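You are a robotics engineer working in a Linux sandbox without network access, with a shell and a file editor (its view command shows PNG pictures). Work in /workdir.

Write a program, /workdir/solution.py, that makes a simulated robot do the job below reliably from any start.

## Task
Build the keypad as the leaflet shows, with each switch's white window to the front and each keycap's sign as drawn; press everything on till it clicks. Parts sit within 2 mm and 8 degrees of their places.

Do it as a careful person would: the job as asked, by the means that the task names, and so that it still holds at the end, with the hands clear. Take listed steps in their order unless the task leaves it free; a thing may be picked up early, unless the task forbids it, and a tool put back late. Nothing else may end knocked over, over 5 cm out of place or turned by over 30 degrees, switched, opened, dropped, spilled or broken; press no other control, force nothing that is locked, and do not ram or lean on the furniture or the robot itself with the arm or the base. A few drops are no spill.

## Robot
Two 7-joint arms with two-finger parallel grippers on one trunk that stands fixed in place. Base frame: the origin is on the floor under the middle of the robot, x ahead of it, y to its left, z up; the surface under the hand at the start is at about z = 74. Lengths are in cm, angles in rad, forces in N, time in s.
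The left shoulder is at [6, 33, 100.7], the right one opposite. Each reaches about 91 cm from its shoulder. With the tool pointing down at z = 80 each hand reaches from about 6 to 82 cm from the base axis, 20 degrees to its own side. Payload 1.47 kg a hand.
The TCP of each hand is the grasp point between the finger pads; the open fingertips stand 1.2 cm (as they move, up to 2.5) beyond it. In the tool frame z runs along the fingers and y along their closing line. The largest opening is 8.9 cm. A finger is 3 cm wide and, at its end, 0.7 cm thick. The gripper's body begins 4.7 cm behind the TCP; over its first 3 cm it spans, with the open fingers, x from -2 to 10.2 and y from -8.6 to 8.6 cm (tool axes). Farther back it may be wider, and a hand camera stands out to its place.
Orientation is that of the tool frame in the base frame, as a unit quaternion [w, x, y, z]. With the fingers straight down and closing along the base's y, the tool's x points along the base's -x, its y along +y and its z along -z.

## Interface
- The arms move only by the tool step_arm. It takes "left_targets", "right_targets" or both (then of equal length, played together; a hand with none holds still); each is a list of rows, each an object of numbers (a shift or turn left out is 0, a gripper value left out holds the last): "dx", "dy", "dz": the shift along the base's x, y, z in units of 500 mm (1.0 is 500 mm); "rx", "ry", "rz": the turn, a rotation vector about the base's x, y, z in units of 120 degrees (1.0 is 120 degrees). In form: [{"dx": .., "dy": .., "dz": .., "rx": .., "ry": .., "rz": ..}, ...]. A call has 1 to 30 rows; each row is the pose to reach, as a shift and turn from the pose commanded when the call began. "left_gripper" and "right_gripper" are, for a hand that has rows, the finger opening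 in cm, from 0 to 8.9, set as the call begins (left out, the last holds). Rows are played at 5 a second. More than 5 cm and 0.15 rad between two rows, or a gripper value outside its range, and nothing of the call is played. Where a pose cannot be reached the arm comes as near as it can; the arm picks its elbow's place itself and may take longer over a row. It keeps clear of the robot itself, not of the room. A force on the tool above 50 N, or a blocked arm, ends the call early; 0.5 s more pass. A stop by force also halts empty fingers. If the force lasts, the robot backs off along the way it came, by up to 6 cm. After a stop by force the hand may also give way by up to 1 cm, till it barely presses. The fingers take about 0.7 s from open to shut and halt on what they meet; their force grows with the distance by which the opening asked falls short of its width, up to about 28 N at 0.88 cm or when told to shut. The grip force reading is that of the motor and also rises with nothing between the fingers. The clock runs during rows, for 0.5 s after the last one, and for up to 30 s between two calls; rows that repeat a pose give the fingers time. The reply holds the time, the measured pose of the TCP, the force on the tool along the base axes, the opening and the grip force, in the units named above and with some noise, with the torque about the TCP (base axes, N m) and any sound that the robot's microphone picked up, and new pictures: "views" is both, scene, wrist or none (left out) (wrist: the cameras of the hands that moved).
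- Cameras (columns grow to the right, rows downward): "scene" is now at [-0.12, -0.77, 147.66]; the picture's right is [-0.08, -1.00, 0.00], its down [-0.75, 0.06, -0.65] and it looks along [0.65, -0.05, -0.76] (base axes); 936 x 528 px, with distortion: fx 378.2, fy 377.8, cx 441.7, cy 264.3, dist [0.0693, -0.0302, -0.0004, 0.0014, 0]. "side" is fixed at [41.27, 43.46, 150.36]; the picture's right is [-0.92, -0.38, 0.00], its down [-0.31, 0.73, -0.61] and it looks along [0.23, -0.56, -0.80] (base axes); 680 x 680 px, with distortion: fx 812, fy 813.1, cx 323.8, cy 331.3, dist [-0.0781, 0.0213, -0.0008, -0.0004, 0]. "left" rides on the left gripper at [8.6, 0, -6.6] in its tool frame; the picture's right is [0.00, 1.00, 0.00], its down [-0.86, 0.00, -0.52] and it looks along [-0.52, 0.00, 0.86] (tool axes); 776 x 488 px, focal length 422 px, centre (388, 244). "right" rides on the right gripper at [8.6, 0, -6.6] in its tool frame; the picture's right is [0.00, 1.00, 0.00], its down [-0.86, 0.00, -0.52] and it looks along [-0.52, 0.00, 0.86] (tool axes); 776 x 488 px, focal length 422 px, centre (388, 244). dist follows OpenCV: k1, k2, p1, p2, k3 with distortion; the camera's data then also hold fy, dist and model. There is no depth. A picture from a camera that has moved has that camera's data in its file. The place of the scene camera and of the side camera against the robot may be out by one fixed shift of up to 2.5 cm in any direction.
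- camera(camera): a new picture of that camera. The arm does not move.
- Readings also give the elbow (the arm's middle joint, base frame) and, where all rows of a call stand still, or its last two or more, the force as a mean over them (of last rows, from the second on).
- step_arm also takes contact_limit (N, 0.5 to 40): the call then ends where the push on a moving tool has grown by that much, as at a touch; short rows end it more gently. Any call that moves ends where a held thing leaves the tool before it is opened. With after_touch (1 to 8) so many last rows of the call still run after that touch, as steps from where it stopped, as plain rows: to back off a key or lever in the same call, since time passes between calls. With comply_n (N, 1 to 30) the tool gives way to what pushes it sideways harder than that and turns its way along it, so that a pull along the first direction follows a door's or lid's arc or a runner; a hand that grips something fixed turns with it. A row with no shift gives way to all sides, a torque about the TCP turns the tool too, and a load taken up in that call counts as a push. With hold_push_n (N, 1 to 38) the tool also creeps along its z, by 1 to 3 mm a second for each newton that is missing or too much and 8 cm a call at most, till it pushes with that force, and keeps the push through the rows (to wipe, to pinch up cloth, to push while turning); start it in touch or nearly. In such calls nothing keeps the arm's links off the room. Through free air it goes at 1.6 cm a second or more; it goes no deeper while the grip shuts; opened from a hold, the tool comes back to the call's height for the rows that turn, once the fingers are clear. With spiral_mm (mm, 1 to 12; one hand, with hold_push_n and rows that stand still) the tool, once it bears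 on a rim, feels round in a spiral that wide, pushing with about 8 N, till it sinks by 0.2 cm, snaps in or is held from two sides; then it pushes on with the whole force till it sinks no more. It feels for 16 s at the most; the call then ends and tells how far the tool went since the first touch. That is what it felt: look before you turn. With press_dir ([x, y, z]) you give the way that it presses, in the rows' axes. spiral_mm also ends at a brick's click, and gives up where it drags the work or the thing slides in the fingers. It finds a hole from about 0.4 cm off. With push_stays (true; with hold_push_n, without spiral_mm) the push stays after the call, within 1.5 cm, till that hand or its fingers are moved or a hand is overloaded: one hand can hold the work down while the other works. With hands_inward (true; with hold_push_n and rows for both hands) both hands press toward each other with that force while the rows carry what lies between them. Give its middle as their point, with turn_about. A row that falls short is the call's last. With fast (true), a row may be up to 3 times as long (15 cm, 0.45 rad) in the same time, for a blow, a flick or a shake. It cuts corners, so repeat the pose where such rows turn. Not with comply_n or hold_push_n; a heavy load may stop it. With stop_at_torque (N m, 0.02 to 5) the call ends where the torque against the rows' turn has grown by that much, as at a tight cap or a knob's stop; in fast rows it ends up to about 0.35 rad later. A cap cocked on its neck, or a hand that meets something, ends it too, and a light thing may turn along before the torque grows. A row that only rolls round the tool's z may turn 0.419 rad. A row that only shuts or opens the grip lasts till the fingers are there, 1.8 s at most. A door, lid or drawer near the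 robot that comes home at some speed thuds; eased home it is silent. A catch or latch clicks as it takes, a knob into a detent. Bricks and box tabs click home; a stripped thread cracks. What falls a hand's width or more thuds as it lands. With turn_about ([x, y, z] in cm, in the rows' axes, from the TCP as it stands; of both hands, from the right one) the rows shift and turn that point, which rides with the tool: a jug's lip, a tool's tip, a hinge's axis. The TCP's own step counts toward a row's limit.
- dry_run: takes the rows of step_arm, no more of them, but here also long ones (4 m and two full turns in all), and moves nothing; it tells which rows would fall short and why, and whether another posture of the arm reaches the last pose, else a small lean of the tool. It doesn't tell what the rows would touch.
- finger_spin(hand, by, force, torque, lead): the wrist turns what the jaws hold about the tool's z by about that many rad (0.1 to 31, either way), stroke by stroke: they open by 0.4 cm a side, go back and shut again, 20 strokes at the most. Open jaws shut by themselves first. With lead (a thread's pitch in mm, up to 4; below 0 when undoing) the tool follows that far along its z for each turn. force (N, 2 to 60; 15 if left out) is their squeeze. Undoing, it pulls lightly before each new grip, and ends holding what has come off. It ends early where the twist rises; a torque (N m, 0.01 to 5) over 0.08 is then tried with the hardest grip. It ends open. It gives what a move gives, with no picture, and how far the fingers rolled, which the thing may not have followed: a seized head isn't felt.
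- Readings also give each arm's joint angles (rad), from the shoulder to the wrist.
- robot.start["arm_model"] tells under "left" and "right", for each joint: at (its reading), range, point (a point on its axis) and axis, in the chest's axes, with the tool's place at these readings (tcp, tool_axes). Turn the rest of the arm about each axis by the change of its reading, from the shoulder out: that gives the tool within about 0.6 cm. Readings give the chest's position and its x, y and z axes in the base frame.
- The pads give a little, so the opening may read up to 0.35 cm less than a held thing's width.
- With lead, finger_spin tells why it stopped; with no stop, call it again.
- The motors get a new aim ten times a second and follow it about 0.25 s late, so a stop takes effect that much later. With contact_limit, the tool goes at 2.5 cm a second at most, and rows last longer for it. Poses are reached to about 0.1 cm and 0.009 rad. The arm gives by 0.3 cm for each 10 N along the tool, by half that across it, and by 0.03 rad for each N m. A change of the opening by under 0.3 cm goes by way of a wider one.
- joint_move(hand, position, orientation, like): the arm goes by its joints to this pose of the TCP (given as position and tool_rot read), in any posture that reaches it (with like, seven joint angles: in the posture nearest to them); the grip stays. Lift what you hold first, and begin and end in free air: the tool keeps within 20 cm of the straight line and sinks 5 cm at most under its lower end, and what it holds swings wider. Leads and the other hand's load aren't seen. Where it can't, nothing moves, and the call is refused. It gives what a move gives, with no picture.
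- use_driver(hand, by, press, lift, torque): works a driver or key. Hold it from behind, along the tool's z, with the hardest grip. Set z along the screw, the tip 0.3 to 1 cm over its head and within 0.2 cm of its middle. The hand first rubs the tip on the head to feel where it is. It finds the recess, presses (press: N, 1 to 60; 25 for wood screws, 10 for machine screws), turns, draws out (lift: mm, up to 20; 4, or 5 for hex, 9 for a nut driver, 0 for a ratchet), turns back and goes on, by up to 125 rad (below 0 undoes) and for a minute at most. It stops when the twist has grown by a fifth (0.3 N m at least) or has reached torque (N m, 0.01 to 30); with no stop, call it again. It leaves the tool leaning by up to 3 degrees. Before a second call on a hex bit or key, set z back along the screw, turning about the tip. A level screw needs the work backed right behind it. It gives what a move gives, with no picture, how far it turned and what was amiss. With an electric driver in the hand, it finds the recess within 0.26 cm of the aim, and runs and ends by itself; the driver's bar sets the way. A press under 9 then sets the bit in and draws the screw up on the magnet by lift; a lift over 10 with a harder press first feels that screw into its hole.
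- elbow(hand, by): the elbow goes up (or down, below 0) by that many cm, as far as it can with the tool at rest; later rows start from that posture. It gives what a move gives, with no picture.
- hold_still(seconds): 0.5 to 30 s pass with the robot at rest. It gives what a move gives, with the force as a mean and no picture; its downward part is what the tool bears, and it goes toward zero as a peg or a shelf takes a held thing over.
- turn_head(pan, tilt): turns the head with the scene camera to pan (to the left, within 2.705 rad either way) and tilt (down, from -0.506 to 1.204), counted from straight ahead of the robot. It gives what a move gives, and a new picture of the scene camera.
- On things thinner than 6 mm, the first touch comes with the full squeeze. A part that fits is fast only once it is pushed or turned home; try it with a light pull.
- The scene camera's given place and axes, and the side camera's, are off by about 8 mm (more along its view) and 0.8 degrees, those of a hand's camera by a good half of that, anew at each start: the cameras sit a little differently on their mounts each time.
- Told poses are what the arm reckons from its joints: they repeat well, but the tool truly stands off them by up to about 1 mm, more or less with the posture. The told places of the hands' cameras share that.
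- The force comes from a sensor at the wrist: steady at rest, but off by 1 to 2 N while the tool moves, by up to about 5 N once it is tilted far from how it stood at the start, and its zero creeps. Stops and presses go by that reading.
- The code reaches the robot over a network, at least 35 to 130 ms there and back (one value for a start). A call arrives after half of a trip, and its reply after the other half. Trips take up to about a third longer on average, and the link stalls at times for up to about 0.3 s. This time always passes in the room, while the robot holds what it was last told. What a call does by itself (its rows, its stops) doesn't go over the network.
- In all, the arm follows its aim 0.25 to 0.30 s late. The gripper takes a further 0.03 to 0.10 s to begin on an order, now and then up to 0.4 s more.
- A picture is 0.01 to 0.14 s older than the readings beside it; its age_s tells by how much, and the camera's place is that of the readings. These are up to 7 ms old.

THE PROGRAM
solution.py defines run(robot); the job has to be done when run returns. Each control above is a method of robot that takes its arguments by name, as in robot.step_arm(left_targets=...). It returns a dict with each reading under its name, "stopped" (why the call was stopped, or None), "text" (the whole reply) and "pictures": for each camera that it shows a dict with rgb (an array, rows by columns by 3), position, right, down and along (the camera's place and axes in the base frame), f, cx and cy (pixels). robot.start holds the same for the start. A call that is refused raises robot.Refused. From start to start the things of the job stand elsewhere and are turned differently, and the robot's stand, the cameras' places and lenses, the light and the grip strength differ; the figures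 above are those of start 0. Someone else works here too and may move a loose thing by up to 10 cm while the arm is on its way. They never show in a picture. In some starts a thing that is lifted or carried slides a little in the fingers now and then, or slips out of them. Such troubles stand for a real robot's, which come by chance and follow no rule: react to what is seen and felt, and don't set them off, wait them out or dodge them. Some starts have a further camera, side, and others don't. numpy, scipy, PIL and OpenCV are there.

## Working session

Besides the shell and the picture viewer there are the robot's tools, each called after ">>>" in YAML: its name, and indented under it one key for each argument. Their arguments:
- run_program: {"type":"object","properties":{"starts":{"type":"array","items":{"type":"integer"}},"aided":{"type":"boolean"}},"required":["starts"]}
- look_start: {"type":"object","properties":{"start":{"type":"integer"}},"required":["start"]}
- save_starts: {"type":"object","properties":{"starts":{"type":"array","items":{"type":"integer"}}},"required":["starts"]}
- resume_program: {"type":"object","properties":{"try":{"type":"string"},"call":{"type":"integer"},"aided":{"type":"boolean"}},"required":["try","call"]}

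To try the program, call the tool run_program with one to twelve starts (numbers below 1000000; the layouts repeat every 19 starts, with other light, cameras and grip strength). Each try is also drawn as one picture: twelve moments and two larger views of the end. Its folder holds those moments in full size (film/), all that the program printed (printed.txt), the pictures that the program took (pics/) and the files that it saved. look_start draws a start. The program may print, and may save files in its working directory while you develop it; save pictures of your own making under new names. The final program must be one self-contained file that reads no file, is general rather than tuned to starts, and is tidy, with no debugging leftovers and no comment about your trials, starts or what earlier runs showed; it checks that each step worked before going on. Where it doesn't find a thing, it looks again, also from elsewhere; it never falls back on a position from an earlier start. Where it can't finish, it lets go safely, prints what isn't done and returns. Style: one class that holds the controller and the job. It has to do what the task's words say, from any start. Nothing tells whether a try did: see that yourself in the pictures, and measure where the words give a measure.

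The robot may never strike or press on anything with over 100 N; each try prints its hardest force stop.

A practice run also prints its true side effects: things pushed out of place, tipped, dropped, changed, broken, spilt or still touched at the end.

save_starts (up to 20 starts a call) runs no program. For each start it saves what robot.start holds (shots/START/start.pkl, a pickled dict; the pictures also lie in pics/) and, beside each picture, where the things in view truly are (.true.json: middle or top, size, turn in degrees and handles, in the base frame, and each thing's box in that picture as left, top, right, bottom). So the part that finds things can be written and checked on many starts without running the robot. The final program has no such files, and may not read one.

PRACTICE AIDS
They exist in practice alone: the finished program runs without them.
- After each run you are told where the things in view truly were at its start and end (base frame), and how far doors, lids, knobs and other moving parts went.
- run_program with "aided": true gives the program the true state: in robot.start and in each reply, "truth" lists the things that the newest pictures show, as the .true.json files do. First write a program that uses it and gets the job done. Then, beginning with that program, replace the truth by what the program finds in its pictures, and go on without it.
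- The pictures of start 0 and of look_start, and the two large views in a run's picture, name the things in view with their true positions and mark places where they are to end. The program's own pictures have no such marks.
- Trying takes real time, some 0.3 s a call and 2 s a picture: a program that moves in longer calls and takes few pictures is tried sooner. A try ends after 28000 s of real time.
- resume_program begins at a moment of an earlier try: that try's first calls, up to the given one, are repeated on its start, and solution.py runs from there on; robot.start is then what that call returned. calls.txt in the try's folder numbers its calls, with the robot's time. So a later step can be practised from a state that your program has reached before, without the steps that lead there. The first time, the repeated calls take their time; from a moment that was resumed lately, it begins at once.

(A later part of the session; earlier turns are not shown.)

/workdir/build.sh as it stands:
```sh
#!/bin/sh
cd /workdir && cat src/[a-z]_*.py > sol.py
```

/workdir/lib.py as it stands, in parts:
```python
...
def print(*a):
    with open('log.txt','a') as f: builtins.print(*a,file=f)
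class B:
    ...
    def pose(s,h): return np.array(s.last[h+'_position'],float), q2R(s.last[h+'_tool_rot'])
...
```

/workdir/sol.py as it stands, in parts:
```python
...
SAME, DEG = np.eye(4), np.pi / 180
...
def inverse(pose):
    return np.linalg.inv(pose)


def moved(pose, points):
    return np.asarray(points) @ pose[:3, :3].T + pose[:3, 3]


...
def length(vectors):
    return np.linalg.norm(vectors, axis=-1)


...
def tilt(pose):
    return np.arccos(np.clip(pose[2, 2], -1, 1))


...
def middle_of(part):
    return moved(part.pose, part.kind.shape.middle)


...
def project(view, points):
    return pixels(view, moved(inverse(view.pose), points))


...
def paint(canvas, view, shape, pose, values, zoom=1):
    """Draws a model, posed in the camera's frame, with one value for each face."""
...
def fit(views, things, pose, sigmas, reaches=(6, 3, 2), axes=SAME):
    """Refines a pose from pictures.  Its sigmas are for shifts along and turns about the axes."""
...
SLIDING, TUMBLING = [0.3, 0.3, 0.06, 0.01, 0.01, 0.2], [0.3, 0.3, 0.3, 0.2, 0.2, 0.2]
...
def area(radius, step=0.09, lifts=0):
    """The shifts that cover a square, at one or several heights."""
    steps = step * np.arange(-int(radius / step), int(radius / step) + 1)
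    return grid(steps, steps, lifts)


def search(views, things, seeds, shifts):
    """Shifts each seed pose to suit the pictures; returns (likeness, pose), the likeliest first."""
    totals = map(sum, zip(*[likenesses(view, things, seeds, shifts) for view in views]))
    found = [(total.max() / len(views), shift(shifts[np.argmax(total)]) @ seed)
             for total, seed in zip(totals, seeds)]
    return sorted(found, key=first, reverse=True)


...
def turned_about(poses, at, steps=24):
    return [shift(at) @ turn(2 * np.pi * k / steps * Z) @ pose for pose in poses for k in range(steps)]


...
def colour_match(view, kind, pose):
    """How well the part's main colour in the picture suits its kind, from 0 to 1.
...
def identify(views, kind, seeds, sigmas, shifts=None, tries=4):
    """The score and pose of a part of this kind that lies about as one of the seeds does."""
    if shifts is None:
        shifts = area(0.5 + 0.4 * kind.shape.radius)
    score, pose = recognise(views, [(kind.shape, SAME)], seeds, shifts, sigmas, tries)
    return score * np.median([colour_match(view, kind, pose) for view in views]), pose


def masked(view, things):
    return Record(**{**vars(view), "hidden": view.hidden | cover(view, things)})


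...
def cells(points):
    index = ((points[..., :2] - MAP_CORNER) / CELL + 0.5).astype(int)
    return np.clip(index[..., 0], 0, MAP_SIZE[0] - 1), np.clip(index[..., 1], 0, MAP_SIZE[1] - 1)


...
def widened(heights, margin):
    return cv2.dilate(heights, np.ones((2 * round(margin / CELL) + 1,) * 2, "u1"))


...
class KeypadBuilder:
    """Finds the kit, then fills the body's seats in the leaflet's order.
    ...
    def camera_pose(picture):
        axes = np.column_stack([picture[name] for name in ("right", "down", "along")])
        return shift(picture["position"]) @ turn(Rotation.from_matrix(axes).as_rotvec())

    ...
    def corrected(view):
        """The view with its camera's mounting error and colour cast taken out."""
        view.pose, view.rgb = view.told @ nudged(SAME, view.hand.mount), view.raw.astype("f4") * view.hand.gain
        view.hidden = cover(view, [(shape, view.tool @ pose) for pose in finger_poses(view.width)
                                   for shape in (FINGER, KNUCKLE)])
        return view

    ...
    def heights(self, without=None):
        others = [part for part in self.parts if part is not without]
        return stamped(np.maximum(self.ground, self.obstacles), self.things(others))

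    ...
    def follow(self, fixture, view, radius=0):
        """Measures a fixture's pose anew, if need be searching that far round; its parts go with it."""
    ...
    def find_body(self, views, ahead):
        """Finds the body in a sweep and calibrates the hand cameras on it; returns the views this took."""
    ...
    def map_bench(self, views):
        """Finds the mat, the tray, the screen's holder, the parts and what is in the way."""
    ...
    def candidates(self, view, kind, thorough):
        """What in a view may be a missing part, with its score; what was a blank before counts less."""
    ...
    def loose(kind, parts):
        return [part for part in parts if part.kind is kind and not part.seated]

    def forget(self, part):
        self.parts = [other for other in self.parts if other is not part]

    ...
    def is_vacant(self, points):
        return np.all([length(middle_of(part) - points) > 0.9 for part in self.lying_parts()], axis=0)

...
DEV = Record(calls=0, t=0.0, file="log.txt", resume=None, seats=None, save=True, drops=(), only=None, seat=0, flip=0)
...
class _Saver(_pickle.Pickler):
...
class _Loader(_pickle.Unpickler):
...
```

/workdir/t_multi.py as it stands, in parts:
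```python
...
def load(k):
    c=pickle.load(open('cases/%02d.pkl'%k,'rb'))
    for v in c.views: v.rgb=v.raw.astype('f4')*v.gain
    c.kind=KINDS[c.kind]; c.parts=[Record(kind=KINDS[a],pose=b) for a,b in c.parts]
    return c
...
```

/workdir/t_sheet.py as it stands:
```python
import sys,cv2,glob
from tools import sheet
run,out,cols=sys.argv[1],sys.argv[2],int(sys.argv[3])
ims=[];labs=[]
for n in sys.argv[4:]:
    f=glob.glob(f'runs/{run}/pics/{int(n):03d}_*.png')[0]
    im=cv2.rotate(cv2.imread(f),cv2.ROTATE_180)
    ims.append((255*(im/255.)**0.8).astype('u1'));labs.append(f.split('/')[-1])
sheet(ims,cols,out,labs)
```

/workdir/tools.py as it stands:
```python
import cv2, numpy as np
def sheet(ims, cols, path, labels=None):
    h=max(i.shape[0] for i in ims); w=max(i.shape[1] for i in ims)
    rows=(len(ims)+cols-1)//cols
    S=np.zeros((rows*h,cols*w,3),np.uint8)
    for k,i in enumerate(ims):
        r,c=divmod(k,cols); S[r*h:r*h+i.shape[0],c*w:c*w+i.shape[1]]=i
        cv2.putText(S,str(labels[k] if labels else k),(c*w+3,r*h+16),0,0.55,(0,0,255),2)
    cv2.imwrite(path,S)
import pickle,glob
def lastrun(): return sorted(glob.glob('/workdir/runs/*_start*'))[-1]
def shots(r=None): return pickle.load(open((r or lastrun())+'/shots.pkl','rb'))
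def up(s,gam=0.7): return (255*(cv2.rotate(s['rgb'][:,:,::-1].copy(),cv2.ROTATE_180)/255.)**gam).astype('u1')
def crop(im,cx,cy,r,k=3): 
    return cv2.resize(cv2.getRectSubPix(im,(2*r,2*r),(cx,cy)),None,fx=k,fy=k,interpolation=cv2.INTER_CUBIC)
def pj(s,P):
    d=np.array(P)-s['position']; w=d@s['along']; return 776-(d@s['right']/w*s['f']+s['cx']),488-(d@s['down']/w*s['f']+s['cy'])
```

```bash
cd /workdir && cat > t_off.py <<'EOF'
"""offline job from the pictures of a stripped run"""
import json,cv2,numpy as np,sys,pickle,glob,os
import sol
from sol import *
np.set_printoptions(precision=3,suppress=True,linewidth=170)
sol.DEV.file='/dev/stdout'; sol.DEV.save=False
class Off:
    def __init__(s,run,start):
        s.run='runs/%s/pics/'%run
        s.files=sorted((int(os.path.basename(f).split('_')[0]),f) for f in glob.glob(s.run+'*.png'))
        s.files=[(n,f) for n,f in s.files if n>0]
        s.j=KeypadBuilder(Record(start=pickle.load(open('shots/%d/start.pkl'%start,'rb'))))
    def view(s,n,width=8.88):
        f=dict(s.files)[n]; p=json.load(open(f[:-3]+'json')); p['rgb']=cv2.imread(f)[:,:,::-1].copy(); j=s.j
        hand=j.hands['right' in f]; told=j.camera_pose(p)
        return j.corrected(Record(hand=hand,raw=p['rgb'],f=p['f'],told=told,width=width,centre=np.array([p['cx'],p['cy']])-.5,tool=told@inverse(hand.camera)))
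    def survey(s):
        j=s.j; ns=[n for n,_ in s.files[:12]]; views=[s.view(n) for n in ns[:8]]; close=iter(ns[8:])
        j.make_room_for=lambda hand:None
        j.look_at=lambda *a,**k:s.view(next(close))
        views+=j.find_body(views,48)
        j.map_bench([j.corrected(v) for v in views])
        del j.look_at,j.make_room_for
    def seat_up_to(s,count):
        j=s.j
        for seat in j.seats[:count]:
            if not seat.part:
                part=j.loose(seat.kind,j.parts)[0]; part.pose,part.seated,seat.part=j.body.pose@seat.own,True,part
        j.snaps=count
EOF
cat > t_w74.py <<'EOF'
from t_off import *
o=Off('022_start74',74); j=o.j; o.survey(); o.seat_up_to(16)
white=j.seats[16].kind
j.forget(j.loose(white,j.parts)[0])
import gzip
with gzip.open('w74.pkl','wb',1) as f: sol._Saver(f).dump((0,{**vars(j),'robot':None,'state':{k:v for k,v in j.state.items() if k!='pictures'}}))
for n in (482,484,486,488,491):
    v=o.view(n); j.follow(j.body,v,13)
    for score,part in j.candidates(v,white,True): print(n,round(score,2),middle_of(part),'tilt',tilt(part.pose)/DEG, j.is_vacant(middle_of(part)))
EOF
./build.sh; python t_w74.py
```

```text
482 0.68 [58.012 -4.054 77.452] tilt 89.35944327999958 True
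482 0.3 [61.772 17.499 76.153] tilt 10.834412258343802 True
482 0.34 [68.976 15.506 76.055] tilt 0.019553387239192036 True
482 0.5 [68.325 13.476 76.399] tilt 90.6016800479309 True
484 0.51 [58.01  -4.095 77.169] tilt 99.56366502163209 True
484 0.24 [77.228 -4.529 75.564] tilt 95.86153715979505 True
484 0.31 [68.307 14.316 76.054] tilt 0.011208859019415368 True
484 0.19 [77.235  5.225 75.574] tilt 95.80614435675409 True
486 0.46 [58.238 -4.075 76.952] tilt 0.02077438225133108 True
486 0.34 [68.34  15.339 76.049] tilt 0.002814441742218449 True
486 0.35 [61.215  6.739 76.472] tilt 95.98149798048281 True
486 0.21 [ 78.164 -14.56   75.476] tilt 89.67814817125524 True
488 0.39 [57.972 -4.306 76.945] tilt 0.02259537472826722 True
488 -0.02 [ 45.901 -17.44   74.484] tilt 0.016011747586574282 True
488 0.0 [55.948 -7.354 78.191] tilt 0.0 True
488 -0.1 [ 77.187 -22.767  75.182] tilt 0.0 True
491 0.29 [56.049 17.024 76.128] tilt 0.038187115855516755 True
491 -0.1 [47.429 -8.294 75.182] tilt 0.0 True
491 -0.1 [ 47.429 -13.094  75.182] tilt 0.0 True
491 0.2 [54.55  24.154 75.579] tilt 95.82270066313143 True
0.0    noticed switch 0.85 1 [55.71 18.61 75.60 -0.000 -0.000 -1.57]
   0    0.0    noticed switch 0.85 1 [61.72 15.39 75.60 0.001 -0.000 1.56]
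   0    0.0    noticed switch 0.83 1 [55.71 12.18 75.60 0.000 0.000 1.58]
   0    0.0    noticed orange keycap 0.95 1 [52.77 -19.02 74.65 -0.000 -0.001 0.15]
   0    0.0    noticed blue keycap 0.95 1 [57.78 -23.23 74.66 -0.000 0.000 0.059]
   0    0.0    noticed green keycap 0.94 1 [52.75 -23.22 74.66 -0.000 0.000 -0.11]
   0    0.0    noticed pink keycap 0.91 1 [57.77 -19.02 74.65 -0.001 0.000 -0.23]
   0    0.0    noticed switch 0.85 1 [55.80 9.05 75.60 -0.000 -0.000 0.007]
   0    0.0    noticed knob 0.81 1 [49.24 -6.17 74.66 0.001 0.000 -0.000]
   0    0.0    noticed knob 0.77 1 [72.23 -27.03 74.66 0.001 0.001 0.000]
   0    0.0    follow body [0.02 0.03 0.05 -0.000 -0.000 -0.004] 0.91
   0    0.0    follow body [0.01 -0.00 -0.02 0.000 -0.000 0.001] 0.92
   0    0.0    follow body [0.03 0.01 0.03 -0.000 -0.001 0.000] 0.87
   0    0.0    follow body [-0.03 -0.02 -0.01 0.000 -0.000 0.000] 0.92
   0    0.0    follow body [-0.01 0.03 0.03 0.001 0.000 0.002] 0.84
```

```bash
cd /workdir && cat > t_w74b.py <<'EOF'
from t_off import *
import gzip
o=Off('022_start74',74); j=o.j
with gzip.open('w74.pkl') as f: _,d=sol._Loader(f).load()
j.__dict__=d
white=j.seats[16].kind
for ns in ((486,488,491),(494,496,498)):
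    views=[o.view(n) for n in ns]
    for v in views: j.follow(j.body,v,13)
    at=np.array([58.01,-4.05,77.3])
    room, spots = j.heights(), at + area(1.8, lifts=np.arange(-2, 2.6, 0.15))
    highest = widened(room, 1.2) + 0.4 + 0.6 * white.shape.radius
    supported = (spots[:, 2] > room[cells(spots)]) & (spots[:, 2] < highest[cells(spots)])
    print('room along x',room[cells(np.array([[x,-4.05,0] for x in np.arange(56,60,0.2)]))])
    spots = spots[supported & j.is_vacant(spots)]
    print(len(spots), length(spots-at).min())
    seeds = turned_about(white.any_way, at, 16)
    m=search(views,[(white.shape,SAME)],seeds,spots-at)
    for l,p in m[:8]: print('  like',round(l,2),moved(p,white.shape.middle),round(tilt(p)/DEG))
    score,pose=identify(views, white, seeds, TUMBLING, spots - at, 16)
    print('examined',score,moved(pose,white.shape.middle),tilt(pose)/DEG,[colour_match(v,white,pose) for v in views])
    down=[s for s in seeds if tilt(s)>2.7]
    score,pose=identify(views, white, down, TUMBLING, area(0.5,lifts=np.arange(-.6,.6,.15)), 16)
    print('upside down',score,moved(pose,white.shape.middle),tilt(pose)/DEG,[colour_match(v,white,pose) for v in views],fit(views,[(white.shape,SAME)],pose,TUMBLING,(3,2))[1],search(views,[(white.shape,SAME)],[pose],area(0.2))[0][0])
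    ims=[]
    for v in views:
        im=np.clip(v.rgb[:,:,::-1],0,255).astype('u1').copy(); c=project(v,at)
        a=cv2.resize(cv2.getRectSubPix(im,(130,130),tuple(c.astype(float))),None,fx=3.5,fy=3.5,interpolation=cv2.INTER_CUBIC)
        can=im.astype(float)
        sh=white.shape; light=0.72+0.28*(sh.normals@pose[2,:3])
        paint(can,v,sh,inverse(v.pose)@pose,(sh.colours[sh.group][:,::-1]*light[:,None]).tolist())
        b=cv2.resize(cv2.getRectSubPix(can.astype('u1'),(130,130),tuple(c.astype(float))),None,fx=3.5,fy=3.5,interpolation=cv2.INTER_CUBIC)
        ims+=[a,b]
    from tools import sheet
    sheet(ims[::2]+ims[1::2],3,'v/w74_%d.png'%ns[0])
EOF
python t_w74b.py
```

```text
room along x [78.095 78.095 78.095 78.095 78.095 76.44  76.44  76.44  76.44  76.44  76.44  76.44  76.44  76.44  76.44  76.44  78.095 78.095 78.095 78.095]
25543 0.04999999999999716
  like 0.26 [56.21 -4.5  78.45] 127
  like 0.26 [56.21 -4.5  78.45] 123
  like 0.26 [56.21 -4.5  78.45] 120
  like 0.25 [56.21 -4.5  78.45] 131
  like 0.25 [56.21 -4.5  78.45] 136
  like 0.25 [56.21 -4.5  78.45] 59
  like 0.25 [56.21 -4.5  78.45] 123
  like 0.25 [58.28 -4.23 76.65] 104
examined 0.0 [58.01 -4.05 77.3 ] 180.0 [np.float64(0.8572350438876765), np.float64(0.9988114891547651), np.float64(0.00048715960412953023)]
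upside down 0.3767492099662871 [58.088 -4.021 77.195] 160.02290865080832 [np.float64(0.8644789447548656), np.float64(0.9987064497910841), np.float64(6.245508792343107e-06)] 0.56309281056976 0.36954507
room along x [78.105 78.105 78.105 78.105 78.105 76.45  76.45  76.45  76.45  76.45  76.45  76.45  76.45  76.45  76.45  76.45  78.105 78.105 78.105 78.105]
25605 0.04999999999999716
  like 0.26 [56.21 -4.41 78.45] 129
  like 0.26 [56.21 -4.41 78.45] 134
  like 0.25 [56.21 -4.41 78.45] 125
  like 0.25 [56.21 -4.41 78.45] 57
  like 0.25 [56.21 -4.41 78.45] 125
  like 0.25 [56.21 -4.41 78.45] 121
  like 0.25 [56.21 -4.41 78.45] 53
  like 0.25 [56.21 -4.41 78.45] 60
examined 0.0 [58.01 -4.05 77.3 ] 180.0 [np.float64(0.9913409376704326), np.float64(0.9965972064096587), np.float64(0.7901827974376573)]
upside down 0.6318559374226818 [58.073 -4.004 77.461] 139.98906529181338 [np.float64(0.9956661176106911), np.float64(0.9820173332604203), np.float64(0.9920741240078067)] 0.8968268253633673 0.45027837
```

View /workdir/v/w74_486.png

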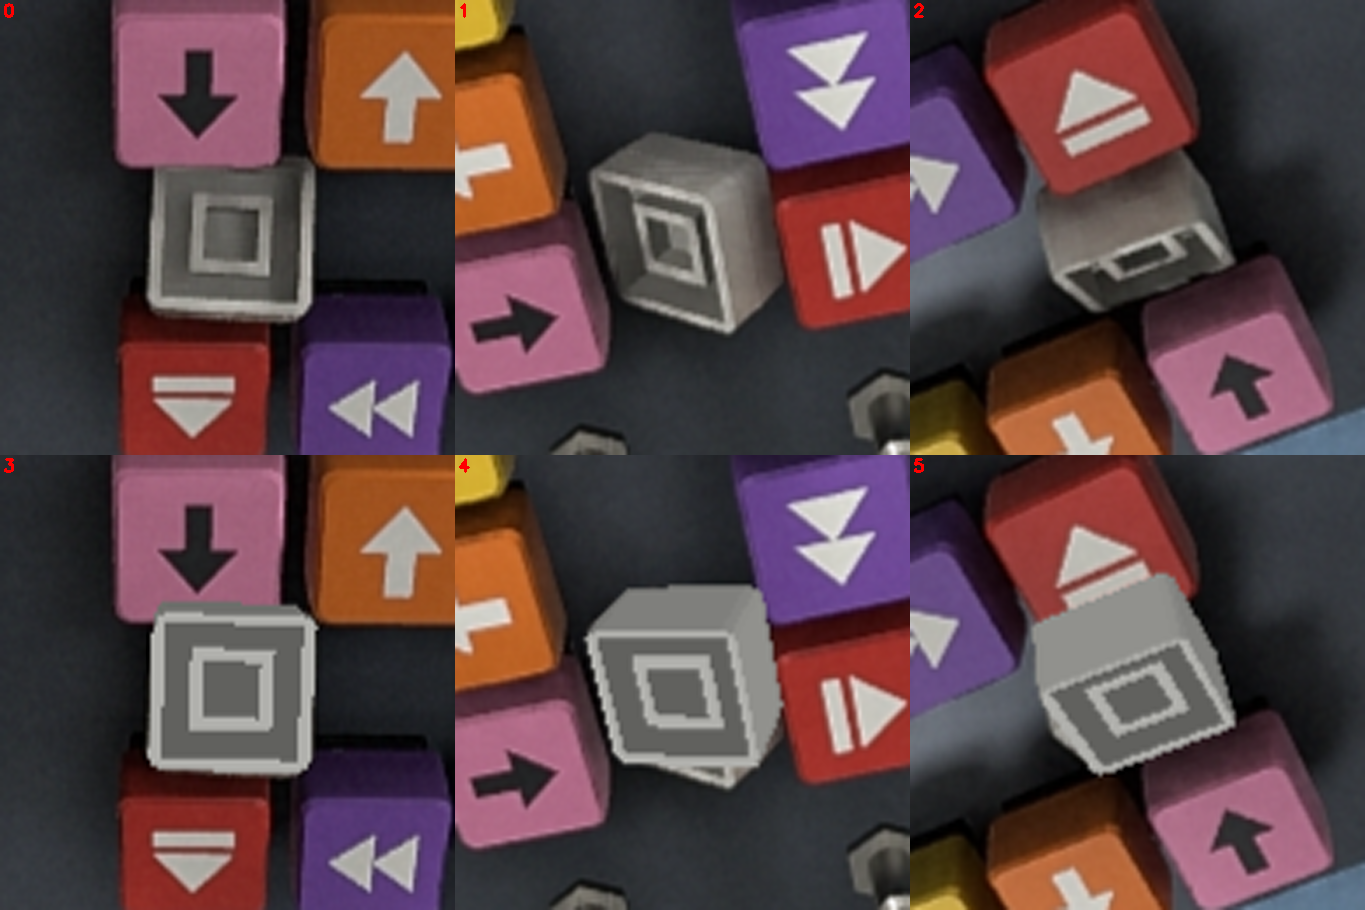

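```bash
cd /workdir && ls runs/022_start79/pics/*.png | sed 's/.*\///' | sort -n | tr '\n' ' '; echo; ls runs/022_start79/film; wc -l runs/022_start79/calls.txt
```

```text
000_left.png 000_right.png 000_scene.png 000_side.png 003_left.png 005_left.png 008_left.png 010_left.png 014_right.png 016_right.png 018_right.png 021_right.png 025_left.png 028_left.png 032_right.png 034_right.png 038_left.png 047_left.png 060_left.png 069_left.png 083_right.png 092_right.png 104_right.png 112_right.png 126_left.png 134_left.png 146_left.png 153_left.png 167_right.png 174_right.png 176_right.png 188_right.png 190_right.png 202_right.png 204_right.png 206_right.png 208_right.png 211_right.png 216_left.png 227_right.png 229_right.png 232_left.png 235_left.png 237_left.png 241_right.png 247_right.png 260_left.png 262_left.png 264_left.png 267_left.png 275_left.png 284_left.png 294_left.png 303_left.png 316_right.png 323_right.png 334_right.png 337_right.png 339_right.png 344_left.png 352_left.png 364_left.png 366_left.png 368_left.png 371_right.png 380_right.png 392_right.png 400_right.png 411_right.png 419_right.png 431_right.png 433_right.png 440_right.png 451_right.png 453_right.png 459_right.png 461_right.png 463_right.png 465_right.png 467_right.png 470_right.png 477_right.png 488_right.png 495_right.png 506_right.png 513_right.png 523_right.png 532_right.png 543_right.png 550_right.png 561_right.png 569_right.png 583_right.png 590_right.png 603_right.png 
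00_0s.png
01_28s.png
02_83s.png
03_121s.png
04_154s.png
05_196s.png
06_246s.png
07_327s.png
08_423s.png
09_589s.png
10_726s.png
11_885s.png
557 runs/022_start79/calls.txt
```

View /workdir/runs/022_start79/film.png

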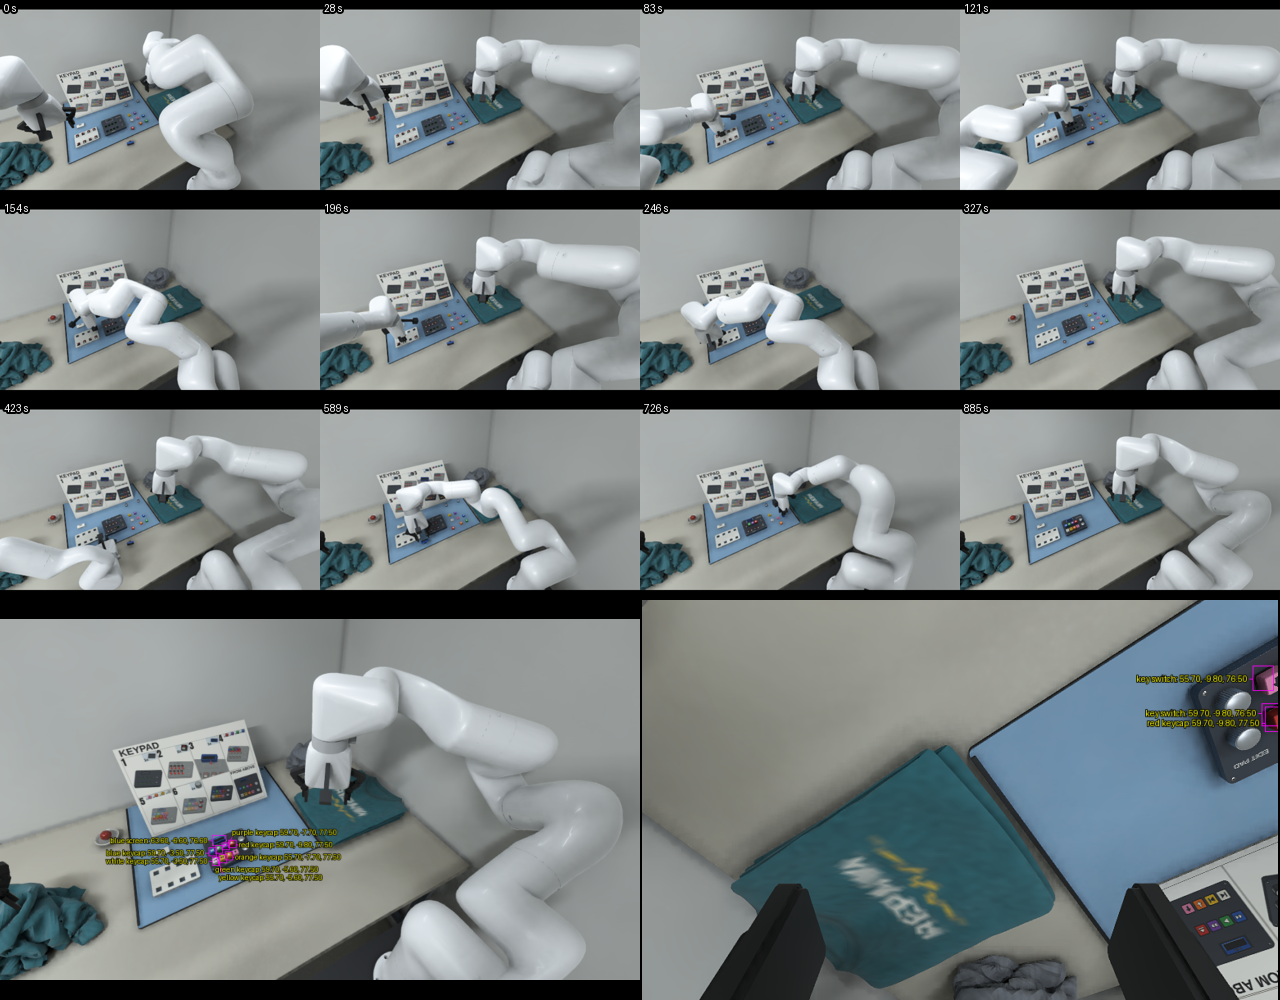

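```bash
cd /workdir && python t_sheet.py 022_start79 v/s79a.png 2 440 451 453 459 461 463 465 477; sed -n '405,440p' runs/022_start79/calls.txt | tr '\n' ';'; for n in 451 453 459; do cat runs/022_start79/pics/${n}_right.json; echo; done
```

```text
405 684.3 s step_arm;406 685.6 s step_arm;407 688.0 s step_arm;408 688.1 s camera;409 689.5 s step_arm;410 689.6 s camera;411 690.6 s step_arm;412 692.0 s step_arm;413 693.0 s step_arm;414 694.2 s step_arm;415 697.6 s step_arm;416 697.7 s camera;417 701.9 s step_arm;418 702.0 s camera;419 706.0 s step_arm;420 706.1 s camera;421 710.0 s step_arm;422 710.1 s camera;423 714.1 s step_arm;424 714.2 s camera;425 725.8 s step_arm;426 726.0 s camera;427 726.9 s step_arm;428 728.4 s step_arm;429 729.4 s step_arm;430 730.7 s step_arm;431 733.8 s step_arm;432 735.0 s step_arm;433 735.1 s camera;434 736.2 s step_arm;435 737.1 s step_arm;436 737.9 s step_arm;437 738.8 s step_arm;438 739.7 s step_arm;439 740.5 s step_arm;440 741.6 s step_arm;{"position": [57.18, -18.84, 87.14], "right": [0.9978, 0.0672, -0.0036], "down": [0.0594, -0.8544, 0.5162], "along": [0.0316, -0.5152, -0.8565], "f": 421.5, "cx": 388.0, "cy": 244.0, "age_s": 0.116}
{"position": [57.12, -19.15, 87.11], "right": [0.9972, 0.0756, 0.0037], "down": [0.0626, -0.8518, 0.5202], "along": [0.0425, -0.5184, -0.854], "f": 421.5, "cx": 388.0, "cy": 244.0, "age_s": 0.115}
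{"position": [51.02, -6.95, 98.76], "right": [0.1641, 0.9864, 0.0013], "down": [0.9201, -0.1535, 0.3602], "along": [0.3556, -0.0579, -0.9328], "f": 421.5, "cx": 388.0, "cy": 244.0, "age_s": 0.13}
```

View /workdir/v/s79a.png

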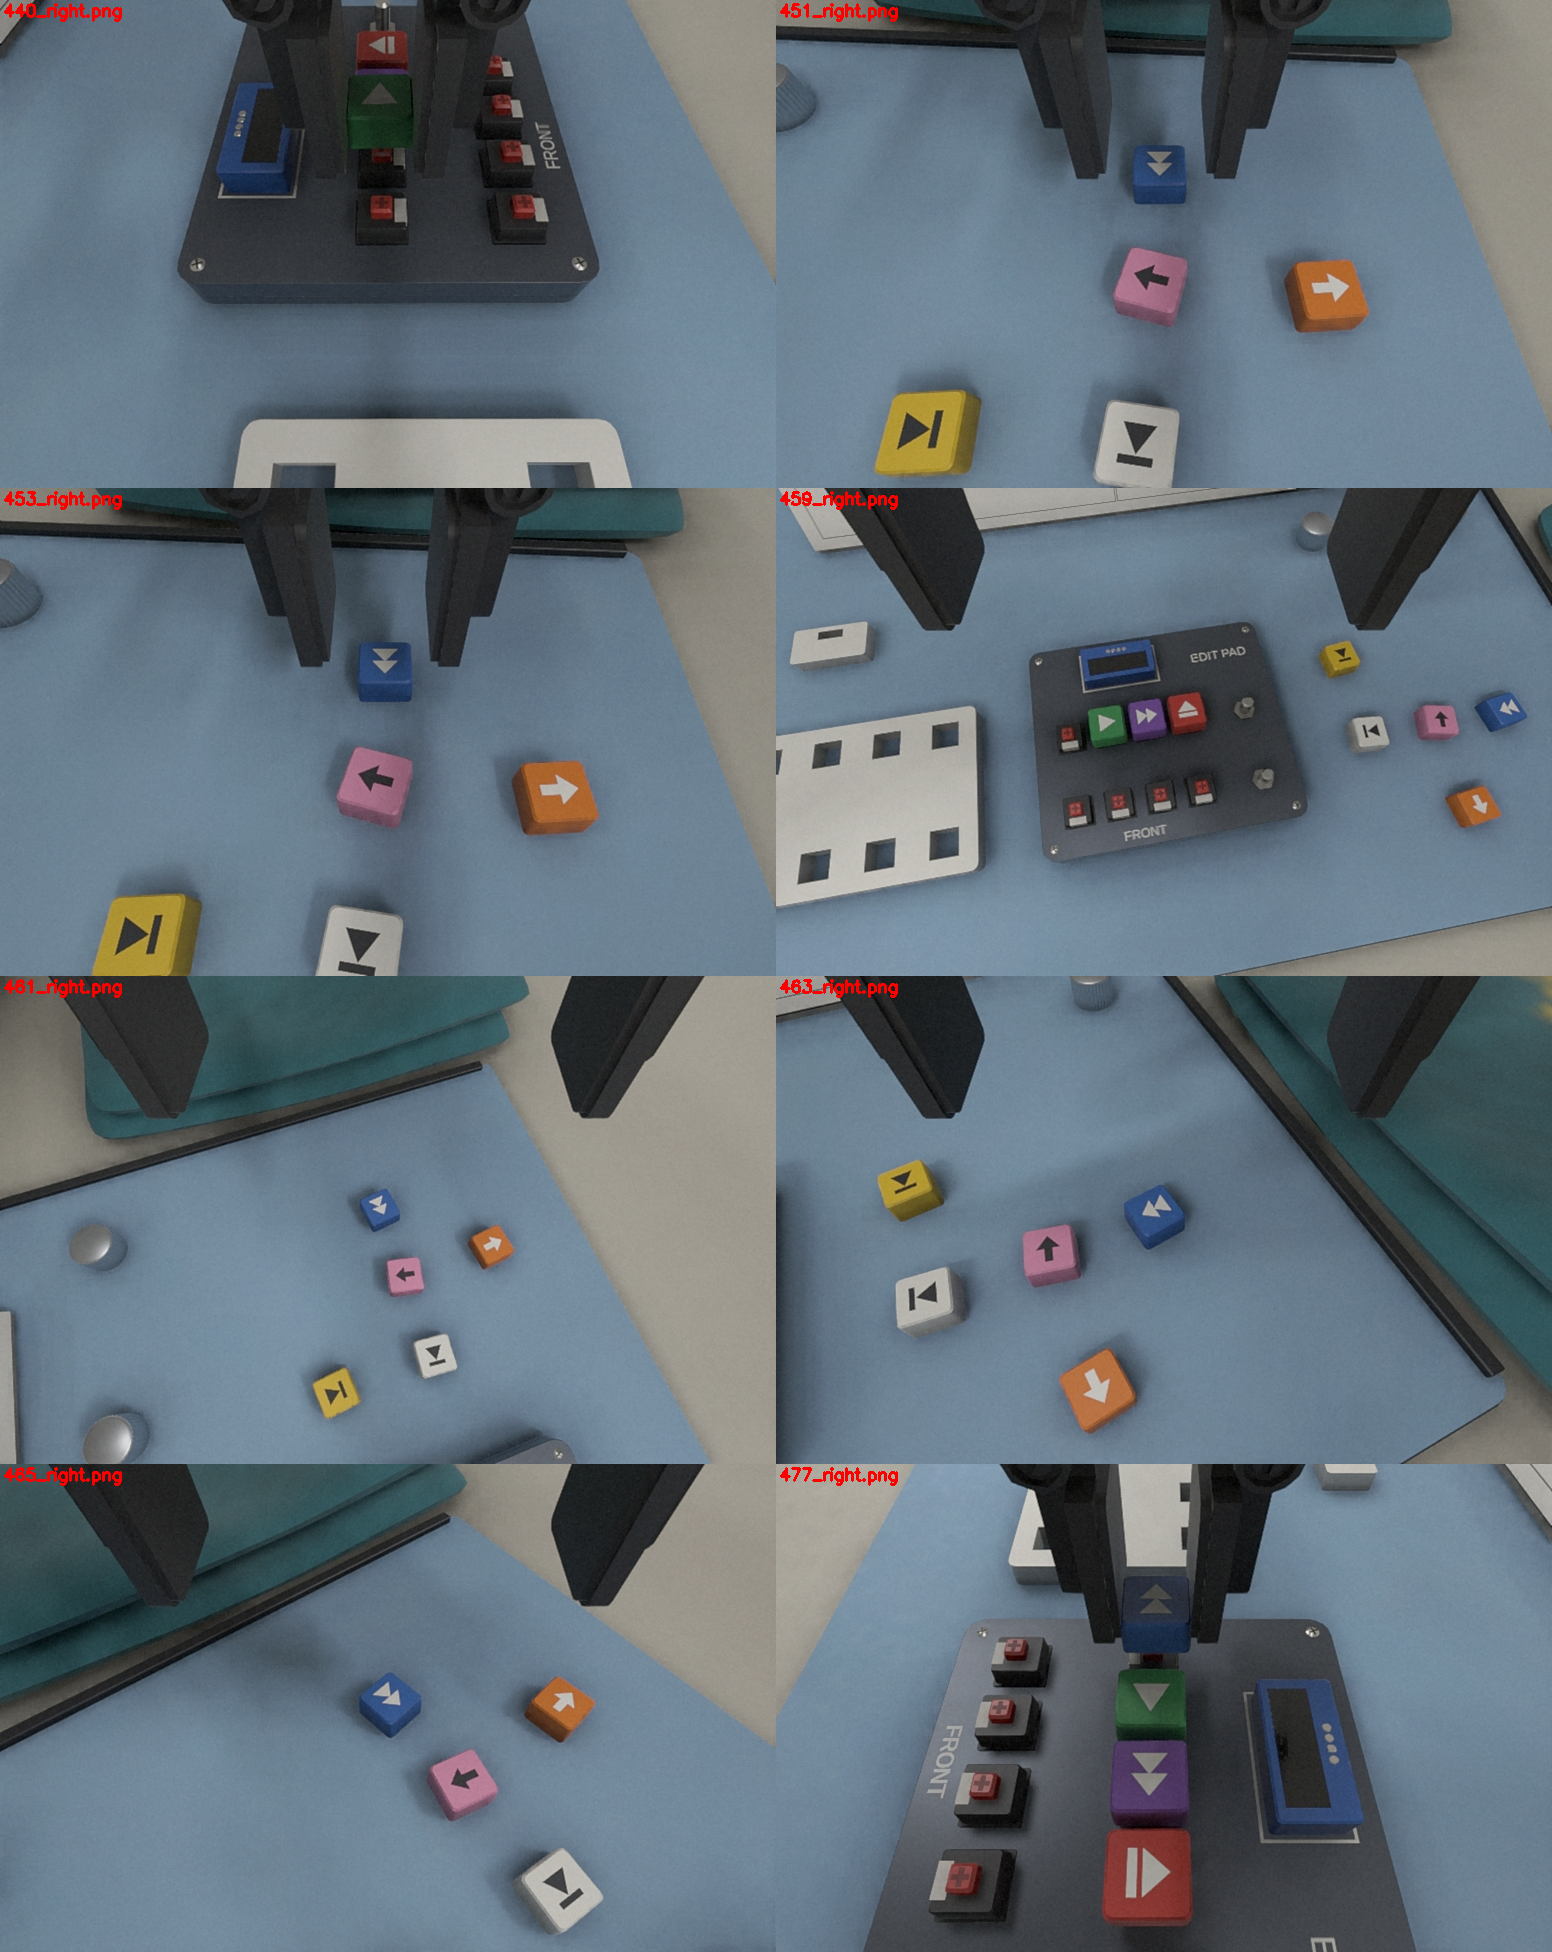

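```bash
cd /workdir
cat > solution.py <<'EOF'
def run(robot):
    print(robot.start["text"])
    print(robot.hold_still(seconds=1)["text"])
    robot.camera(camera="right")
    robot.camera(camera="scene")
EOF
cat > t_w74c.py <<'EOF'
from t_off import *
import gzip,time
o=Off('022_start74',74); j=o.j
with gzip.open('w74.pkl') as f: _,d=sol._Loader(f).load()
j.__dict__=d
white=j.seats[16].kind
for ns in ((486,488,491),(494,496,498)):
    views=[o.view(n) for n in ns]
    for v in views: j.follow(j.body,v,13)
    views=[masked(v,[(p.kind.shape,p.pose) for p in j.parts]) for v in views]
    at=np.array([58.01,-4.05,77.3])
    room, spots = j.heights(), at + area(1.8, lifts=np.arange(-2, 2.6, 0.15))
    highest = widened(room, 1.2) + 0.4 + 0.6 * white.shape.radius
    supported = (spots[:, 2] > room[cells(spots)]) & (spots[:, 2] < highest[cells(spots)])
    spots = spots[supported & j.is_vacant(spots)]
    seeds = turned_about(white.any_way, at, 16)
    m=search(views,[(white.shape,SAME)],seeds,spots-at)
    for l,p in m[:4]: print('  like',round(l,2),moved(p,white.shape.middle),round(tilt(p)/DEG))
    t=time.process_time()
    score,pose=identify(views, white, seeds, TUMBLING, spots - at, 16)
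    print('examined',score,moved(pose,white.shape.middle),tilt(pose)/DEG,pose[:3,2],[colour_match(v,white,pose) for v in views],time.process_time()-t)
    ims=[]
    for v in views:
        im=np.clip(v.rgb[:,:,::-1]*(1-0.5*v.hidden[...,None]),0,255).astype('u1').copy(); c=project(v,at)
        a=cv2.resize(cv2.getRectSubPix(im,(130,130),tuple(c.astype(float))),None,fx=3,fy=3,interpolation=cv2.INTER_CUBIC)
        can=im.astype(float)
        sh=white.shape; light=0.72+0.28*(sh.normals@pose[2,:3])
        paint(can,v,sh,inverse(v.pose)@pose,(sh.colours[sh.group][:,::-1]*light[:,None]).tolist())
        b=cv2.resize(cv2.getRectSubPix(can.astype('u1'),(130,130),tuple(c.astype(float))),None,fx=3,fy=3,interpolation=cv2.INTER_CUBIC)
        ims+=[a,b]
    from tools import sheet
    sheet(ims[::2]+ims[1::2],3,'v/w74_%d.png'%ns[0])
EOF
python t_w74c.py; cat t_cases.py; ls cases | head -50
```

```text
  like 0.54 [58.01 -3.96 77.55] 138
  like 0.54 [58.01 -3.96 77.4 ] 149
  like 0.54 [58.01 -3.96 77.4 ] 123
  like 0.54 [58.01 -4.05 77.55] 120
examined 0.770124012522587 [58.105 -4.027 77.426] 139.88406718604364 [ 0.643 -0.034 -0.765] [np.float64(0.9997329914780223), np.float64(0.9965645709179921), np.float64(0.9763285782046935)] 11.17578678
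  like 0.67 [58.19 -4.23 76.8 ] 116
  like 0.66 [58.19 -4.23 76.8 ] 112
  like 0.66 [58.19 -4.05 76.95] 120
  like 0.65 [58.19 -4.23 76.8 ] 109
examined 0.6337304456190027 [57.862 -4.126 76.875] 106.72993243208062 [ 0.94  -0.185 -0.288] [np.float64(0.9992871243610553), np.float64(0.9996543292989885), np.float64(0.9970454029495704)] 9.353530417999998
"""collects multi-view cases of tumbled parts -> cases.pkl"""
import sys,replay,pickle,numpy as np,cv2
from sol import *
import sol
K=lambda n:[k for k,x in enumerate(KINDS) if x.name.startswith(n)][0]
C=[('013_start6',7,'switch',(57.78,2.43,75.5),140,480),('013_start6',7,'switch',(71.8,9.39,75.44),56,197),
('013_start6',11,'purple',(68,-10.3,75.6),549,1000),('013_start6',15,'orange',(60.4,.3,77.9),2149,2300),
('013_start8',11,'purple',(59.9,-2.4,77.6),511,700),('013_start8',7,'switch',(61.48,15.2,76.7),56,204),('013_start8',8,'screen',(64.7,-6.1,77),385,390),
('013_start4',10,'purple',(61.6,-10.3,75.6),350,396),('013_start4',10,'purple',(61.5,-1.45,77.3),291,335),('013_start4',10,'purple',(50.9,-12.55,75.3),410,443),('013_start4',10,'purple',(50.7,-12.6,75.6),457,469),
('013_start4',7,'switch',(58.74,14.2,76.36),55,173),('013_start4',8,'screen',(63.3,-1.3,77.5),240,248),
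('013_start1',5,'switch',(37.8,4.78,74.78),144,210),('013_start1',7,'switch',(63.5,9.85,75.47),56,323),('013_start1',10,'purple',(58.7,2.8,77),513,530),('013_start1',10,'purple',(58.6,2.1,77),598,626),
('013_start1',8,'screen',(62.4,10.98,75.3),411,415),('013_start1',8,'screen',(68.16,10.9,75.3),421,432),('013_start1',8,'screen',(70.36,6.76,75.5),1,404),('013_start4',8,'screen',(50.5,12.7,75.5),1,233),('013_start6',8,'screen',(54.8,6.2,75.5),1,492),('013_start8',8,'screen',(68.35,-13.5,75.5),1,377),
('013_start1',1,'switch',(57.85,11.12,75.46),56,140),
('013_start6',7,'switch',(66.9,20.7,75.7),270,480),('013_start6',7,'switch',(60.9,.58,76.4),270,480),('013_start1',17,'knob',(74.5,10.6,75.4),1,823),('013_start1',17,'knob',(46,-17.6,74.7),1,851)]
out=[]
for run,seat,name,at,a,b in C:
    run='runs/'+run; j=replay.job(run,seat,'/dev/null'); R=replay.records(run); at=np.array(at); vs=[]
    for n in range(a,b+1):
        if R[n][0]=='camera':
            p=list(R[n][2]['pictures'].values())[0]; d=at-p['position']
            if length(d)<42 and unit(d)@p['along']>.72:
                v=replay.view(run,n,j,R)
                if in_view(v,at,25) and all(length(origin(v.pose)-origin(o.pose))>2 for o in vs): v.n=n; v.d=length(d); v.hand=None; v.rgb=None; v.gain=j.hands['right' in R[n][2]['pictures']].gain; vs.append(v)
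    vs=sorted(vs,key=lambda v:v.d)[:9]
    parts=[p for p in j.parts if not (p.kind is KINDS[K(name)] and (not p.seated))]
    keep=j.parts; j.parts=parts; room=j.heights()
    out.append(Record(run=run,kind=K(name),at=at,views=vs,room=room,parts=[(KINDS.index(p.kind) if 0 else [k for k,x in enumerate(KINDS) if x is p.kind][0],p.pose) for p in parts],fix=[([k for k,x in enumerate((BODY,TRAY,HOLDER)) if x is f.shape][0],f.pose) for f in j.fixtures],ground=j.ground))
    print(len(out)-1,run,name,at,[(v.n,int(v.d)) for v in vs])
pickle.dump(out,open('cases.pkl','wb'))
00.pkl
01.pkl
02.pkl
03.pkl
04.pkl
05.pkl
06.pkl
07.pkl
08.pkl
09.pkl
10.pkl
11.pkl
12.pkl
13.pkl
14.pkl
15.pkl
16.pkl
17.pkl
18.pkl
19.pkl
20.pkl
21.pkl
22.pkl
23.pkl
24.pkl
25.pkl
26.pkl
27.pkl
```

>>> resume_program:
  try: "022_start79"
  call: 413

```text
start 79: the program ran to its end; ended at 695 s after 3 calls; force stops 1, the hardest at 50 N; side effects: pad key0 is still touched; picture: runs/024_start79/film.png
truly, at the start (base frame, cm): key switch middle [61.7, 13.5, 75.8], turned -90.0 degrees; key switch middle [61.7, 10.3, 75.8], turned 0.0 degrees; key switch middle [61.7, 7.1, 75.8], turned -90.0 degrees; key switch middle [61.7, 3.9, 75.8], turned -90.0 degrees; key switch middle [55.7, 13.5, 75.8], turned -180.0 degrees; key switch middle [55.7, 10.3, 75.8], turned -90.0 degrees; key switch middle [55.7, 7.1, 75.8], turned 0.0 degrees; key switch middle [55.7, 3.9, 75.8], turned -90.0 degrees; blue screen middle [43.0, -12.9, 75.0], turned -101.0 degrees; blue keycap middle [57.7, -28.2, 75.2], turned -86.0 degrees; green keycap middle [52.7, -28.2, 75.2], turned -98.0 degrees; purple keycap middle [62.7, -24.0, 75.2], turned -10.0 degrees; red keycap middle [51.6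, -17.9, 75.2], turned -25.0 degrees; white keycap middle [57.7, -19.8, 75.2], turned -95.0 degrees; yellow keycap middle [62.7, -19.8, 75.2], turned -174.0 degrees; orange keycap middle [52.7, -24.0, 75.2], turned -83.0 degrees
truly, at the end (base frame, cm): key switch middle [59.7, -5.6, 76.5], turned -89.0 degrees; key switch middle [59.6, -3.5, 76.5], turned -89.0 degrees; key switch middle [59.7, -7.7, 76.5], turned -89.0 degrees; key switch middle [59.7, -9.8, 76.5], turned -89.0 degrees; key switch middle [55.7, -9.8, 76.5], turned -89.0 degrees; key switch middle [55.7, -5.6, 76.5], turned -89.0 degrees; key switch middle [55.6, -3.5, 76.5], turned -90.0 degrees; key switch middle [55.7, -7.7, 76.5], turned -90.0 degrees; blue screen middle [63.6, -6.6, 76.6], turned -89.0 degrees; blue keycap middle [57.7, -28.5, 75.3], turned -85.0 degrees; green keycap middle [59.7, -5.6, 77.5], turned -90.0 degrees; purple keycap middle [59.7, -7.7, 77.5], turned -89.0 degrees; red keycap middle [59.7, -9.8, 77.5], turned -89.0 degrees; white keycap middle [57.6, -20.1, 75.2], turned -95.0 degrees; yellow keycap middle [62.6, -20.1, 75.2], turned -174.0 degrees; orange keycap middle [52.7, -24.3, 75.2], turned -83.0 degrees
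t: 693.0
left_position: [41.98, 33.02, 102.96]
left_tool_rot: [-0.001, -0.294, 0.956, -0.003]
left_force: [-0.5, 0.0, 0.9]
left_mean force: [-0.56, -0.09, 0.84]
left_moment: [0.02, -0.05, 0.02]
left_gripper_width: 8.87
left_grasp_force: 0.1
left_joint angles: [0.586, -0.464, -0.487, 2.25, -0.211, 1.314, -2.346]
left_elbow: [-0.1, 40.0, 128.99]
right_position: [57.68, -27.77, 77.49]
right_tool_rot: [0.002, 0.677, 0.736, -0.001]
right_force: [-0.4, -0.9, 1.0]
right_mean force: [-1.23, -1.45, 3.01]
right_moment: [0.15, -0.06, -0.01]
right_gripper_width: 1.76
right_grasp_force: 0.0
right_joint angles: [2.161, -1.094, -1.84, 1.95, -1.201, 1.173, -0.826]
right_elbow: [25.0, -52.39, 112.88]
right joints allow a turn about the tool's z of: [4.363, -2.269]
chest position: [-0.01, -0.02, 100.72]
chest axes: [[1.0, 0.0, 0.0], [0.0, 1.0, 0.0], [0.0, 0.0, 1.0]]
head pan, tilt: [-0.49, 0.77]
stops so far: 1, the hardest at 50 N
stopped in row 1 (right hand): the force on the tool passed its limit at 50 N (the readings are from after the stop); the commanded pose is now the measured one
t: 694.6
left_position: [41.98, 33.02, 102.96]
left_tool_rot: [-0.001, -0.294, 0.956, -0.003]
left_force: [-0.4, -0.1, 0.9]
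left_mean force: [-0.49, -0.09, 0.84]
left_moment: [0.03, -0.05, 0.02]
left_gripper_width: 8.87
left_grasp_force: 0.0
left_joint angles: [0.586, -0.464, -0.487, 2.25, -0.211, 1.314, -2.346]
left_elbow: [-0.1, 40.0, 128.99]
right_position: [57.67, -27.76, 77.48]
right_tool_rot: [0.003, 0.677, 0.736, -0.002]
right_force: [-0.4, -0.8, 0.5]
right_mean force: [-0.49, -0.84, 0.55]
right_moment: [0.12, -0.08, -0.01]
right_gripper_width: 1.76
right_grasp_force: 2.2
right_joint angles: [2.161, -1.094, -1.84, 1.951, -1.201, 1.173, -0.826]
right_elbow: [25.0, -52.39, 112.88]
chest position: [-0.01, -0.02, 100.72]
chest axes: [[1.0, 0.0, 0.0], [0.0, 1.0, 0.0], [0.0, 0.0, 1.0]]
head pan, tilt: [-0.49, 0.77]
stops so far: 1, the hardest at 50 N
```

```bash
cd /workdir && cp final.py solution.py && cp -r src old/src_ctx11a && cat t_multi2.py; cat ed.py; cat go.sh
```

```text
import sys,replay,numpy as np,cv2,sol,time
from sol import *
cv2.setNumThreads(1)
np.set_printoptions(precision=2,suppress=True,linewidth=170)
run='runs/'+sys.argv[1]
j=replay.job(run,0,'/dev/null')
orig=KeypadBuilder.follow
N=[0,0,0]
def spy(self,fixture,view,radius=0):
    riders=self.riders(fixture)
    things=[(fixture.shape,SAME)]+[(p.kind.shape,inverse(fixture.pose)@p.pose) for p in riders]
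    S=[0.5,0.5,0.1,0.002,0.002,0.05]
    t=time.process_time()
    pose,share=fit([view],things,fixture.pose,S,(16,6,3,2))
    N[1]+=time.process_time()-t; N[0]+=1
    if share<0.75:
        alts=[fit([view],things,shift(w)@fixture.pose,S,(6,3,2)) for w in (.25*X,-.25*X,.25*Y,-.25*Y,.15*Z,-.15*Z)]
        k=int(np.argmax([a[1] for a in alts])); d=difference(pose,alts[k][0])
        if alts[k][1]>share+0.04: print(sys.argv[1],sol.DEV.calls,'body' if fixture is self.body else 'tray','%.2f -> %.2f'%(share,alts[k][1]),k,d[:3],flush=True)
    return orig(self,fixture,view,radius)
KeypadBuilder.follow=spy
try: j.build()
except SystemError as e: print(sys.argv[1],e)
print(sys.argv[1],'follows',N[0],'t/fit %.2f'%(N[1]/N[0]))
def sub(p,*pairs):
    p='/workdir/src/'+[f for f in __import__('os').listdir('/workdir/src') if f.startswith(p)][0]
    s=open(p).read()
    for a,b in zip(pairs[::2],pairs[1::2]):
        assert s.count(a)==1,(p,s.count(a),a); s=s.replace(a,b)
    open(p,'w').write(s)
def between(p,a,b,new):
    p='/workdir/src/'+[f for f in __import__('os').listdir('/workdir/src') if f.startswith(p)][0]
    s=open(p).read(); assert s.count(a)==1,(a,s.count(a)); i=s.index(a); k=s.index(b,i+1)
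    open(p,'w').write(s[:i]+new+s[k:])
#!/bin/sh
# go.sh [extra python line]: builds, installs as solution.py and archives under the next run number
cd /workdir && ./build.sh && cp sol.py solution.py && echo "$1" >> solution.py && python -c "import solution" && n=$(ls runs | cut -c1-3 | sort -n | tail -1) && n=$(printf %03d $(expr $n + 1)) && cp solution.py old/sol_$n.py && echo next run $n && date
```

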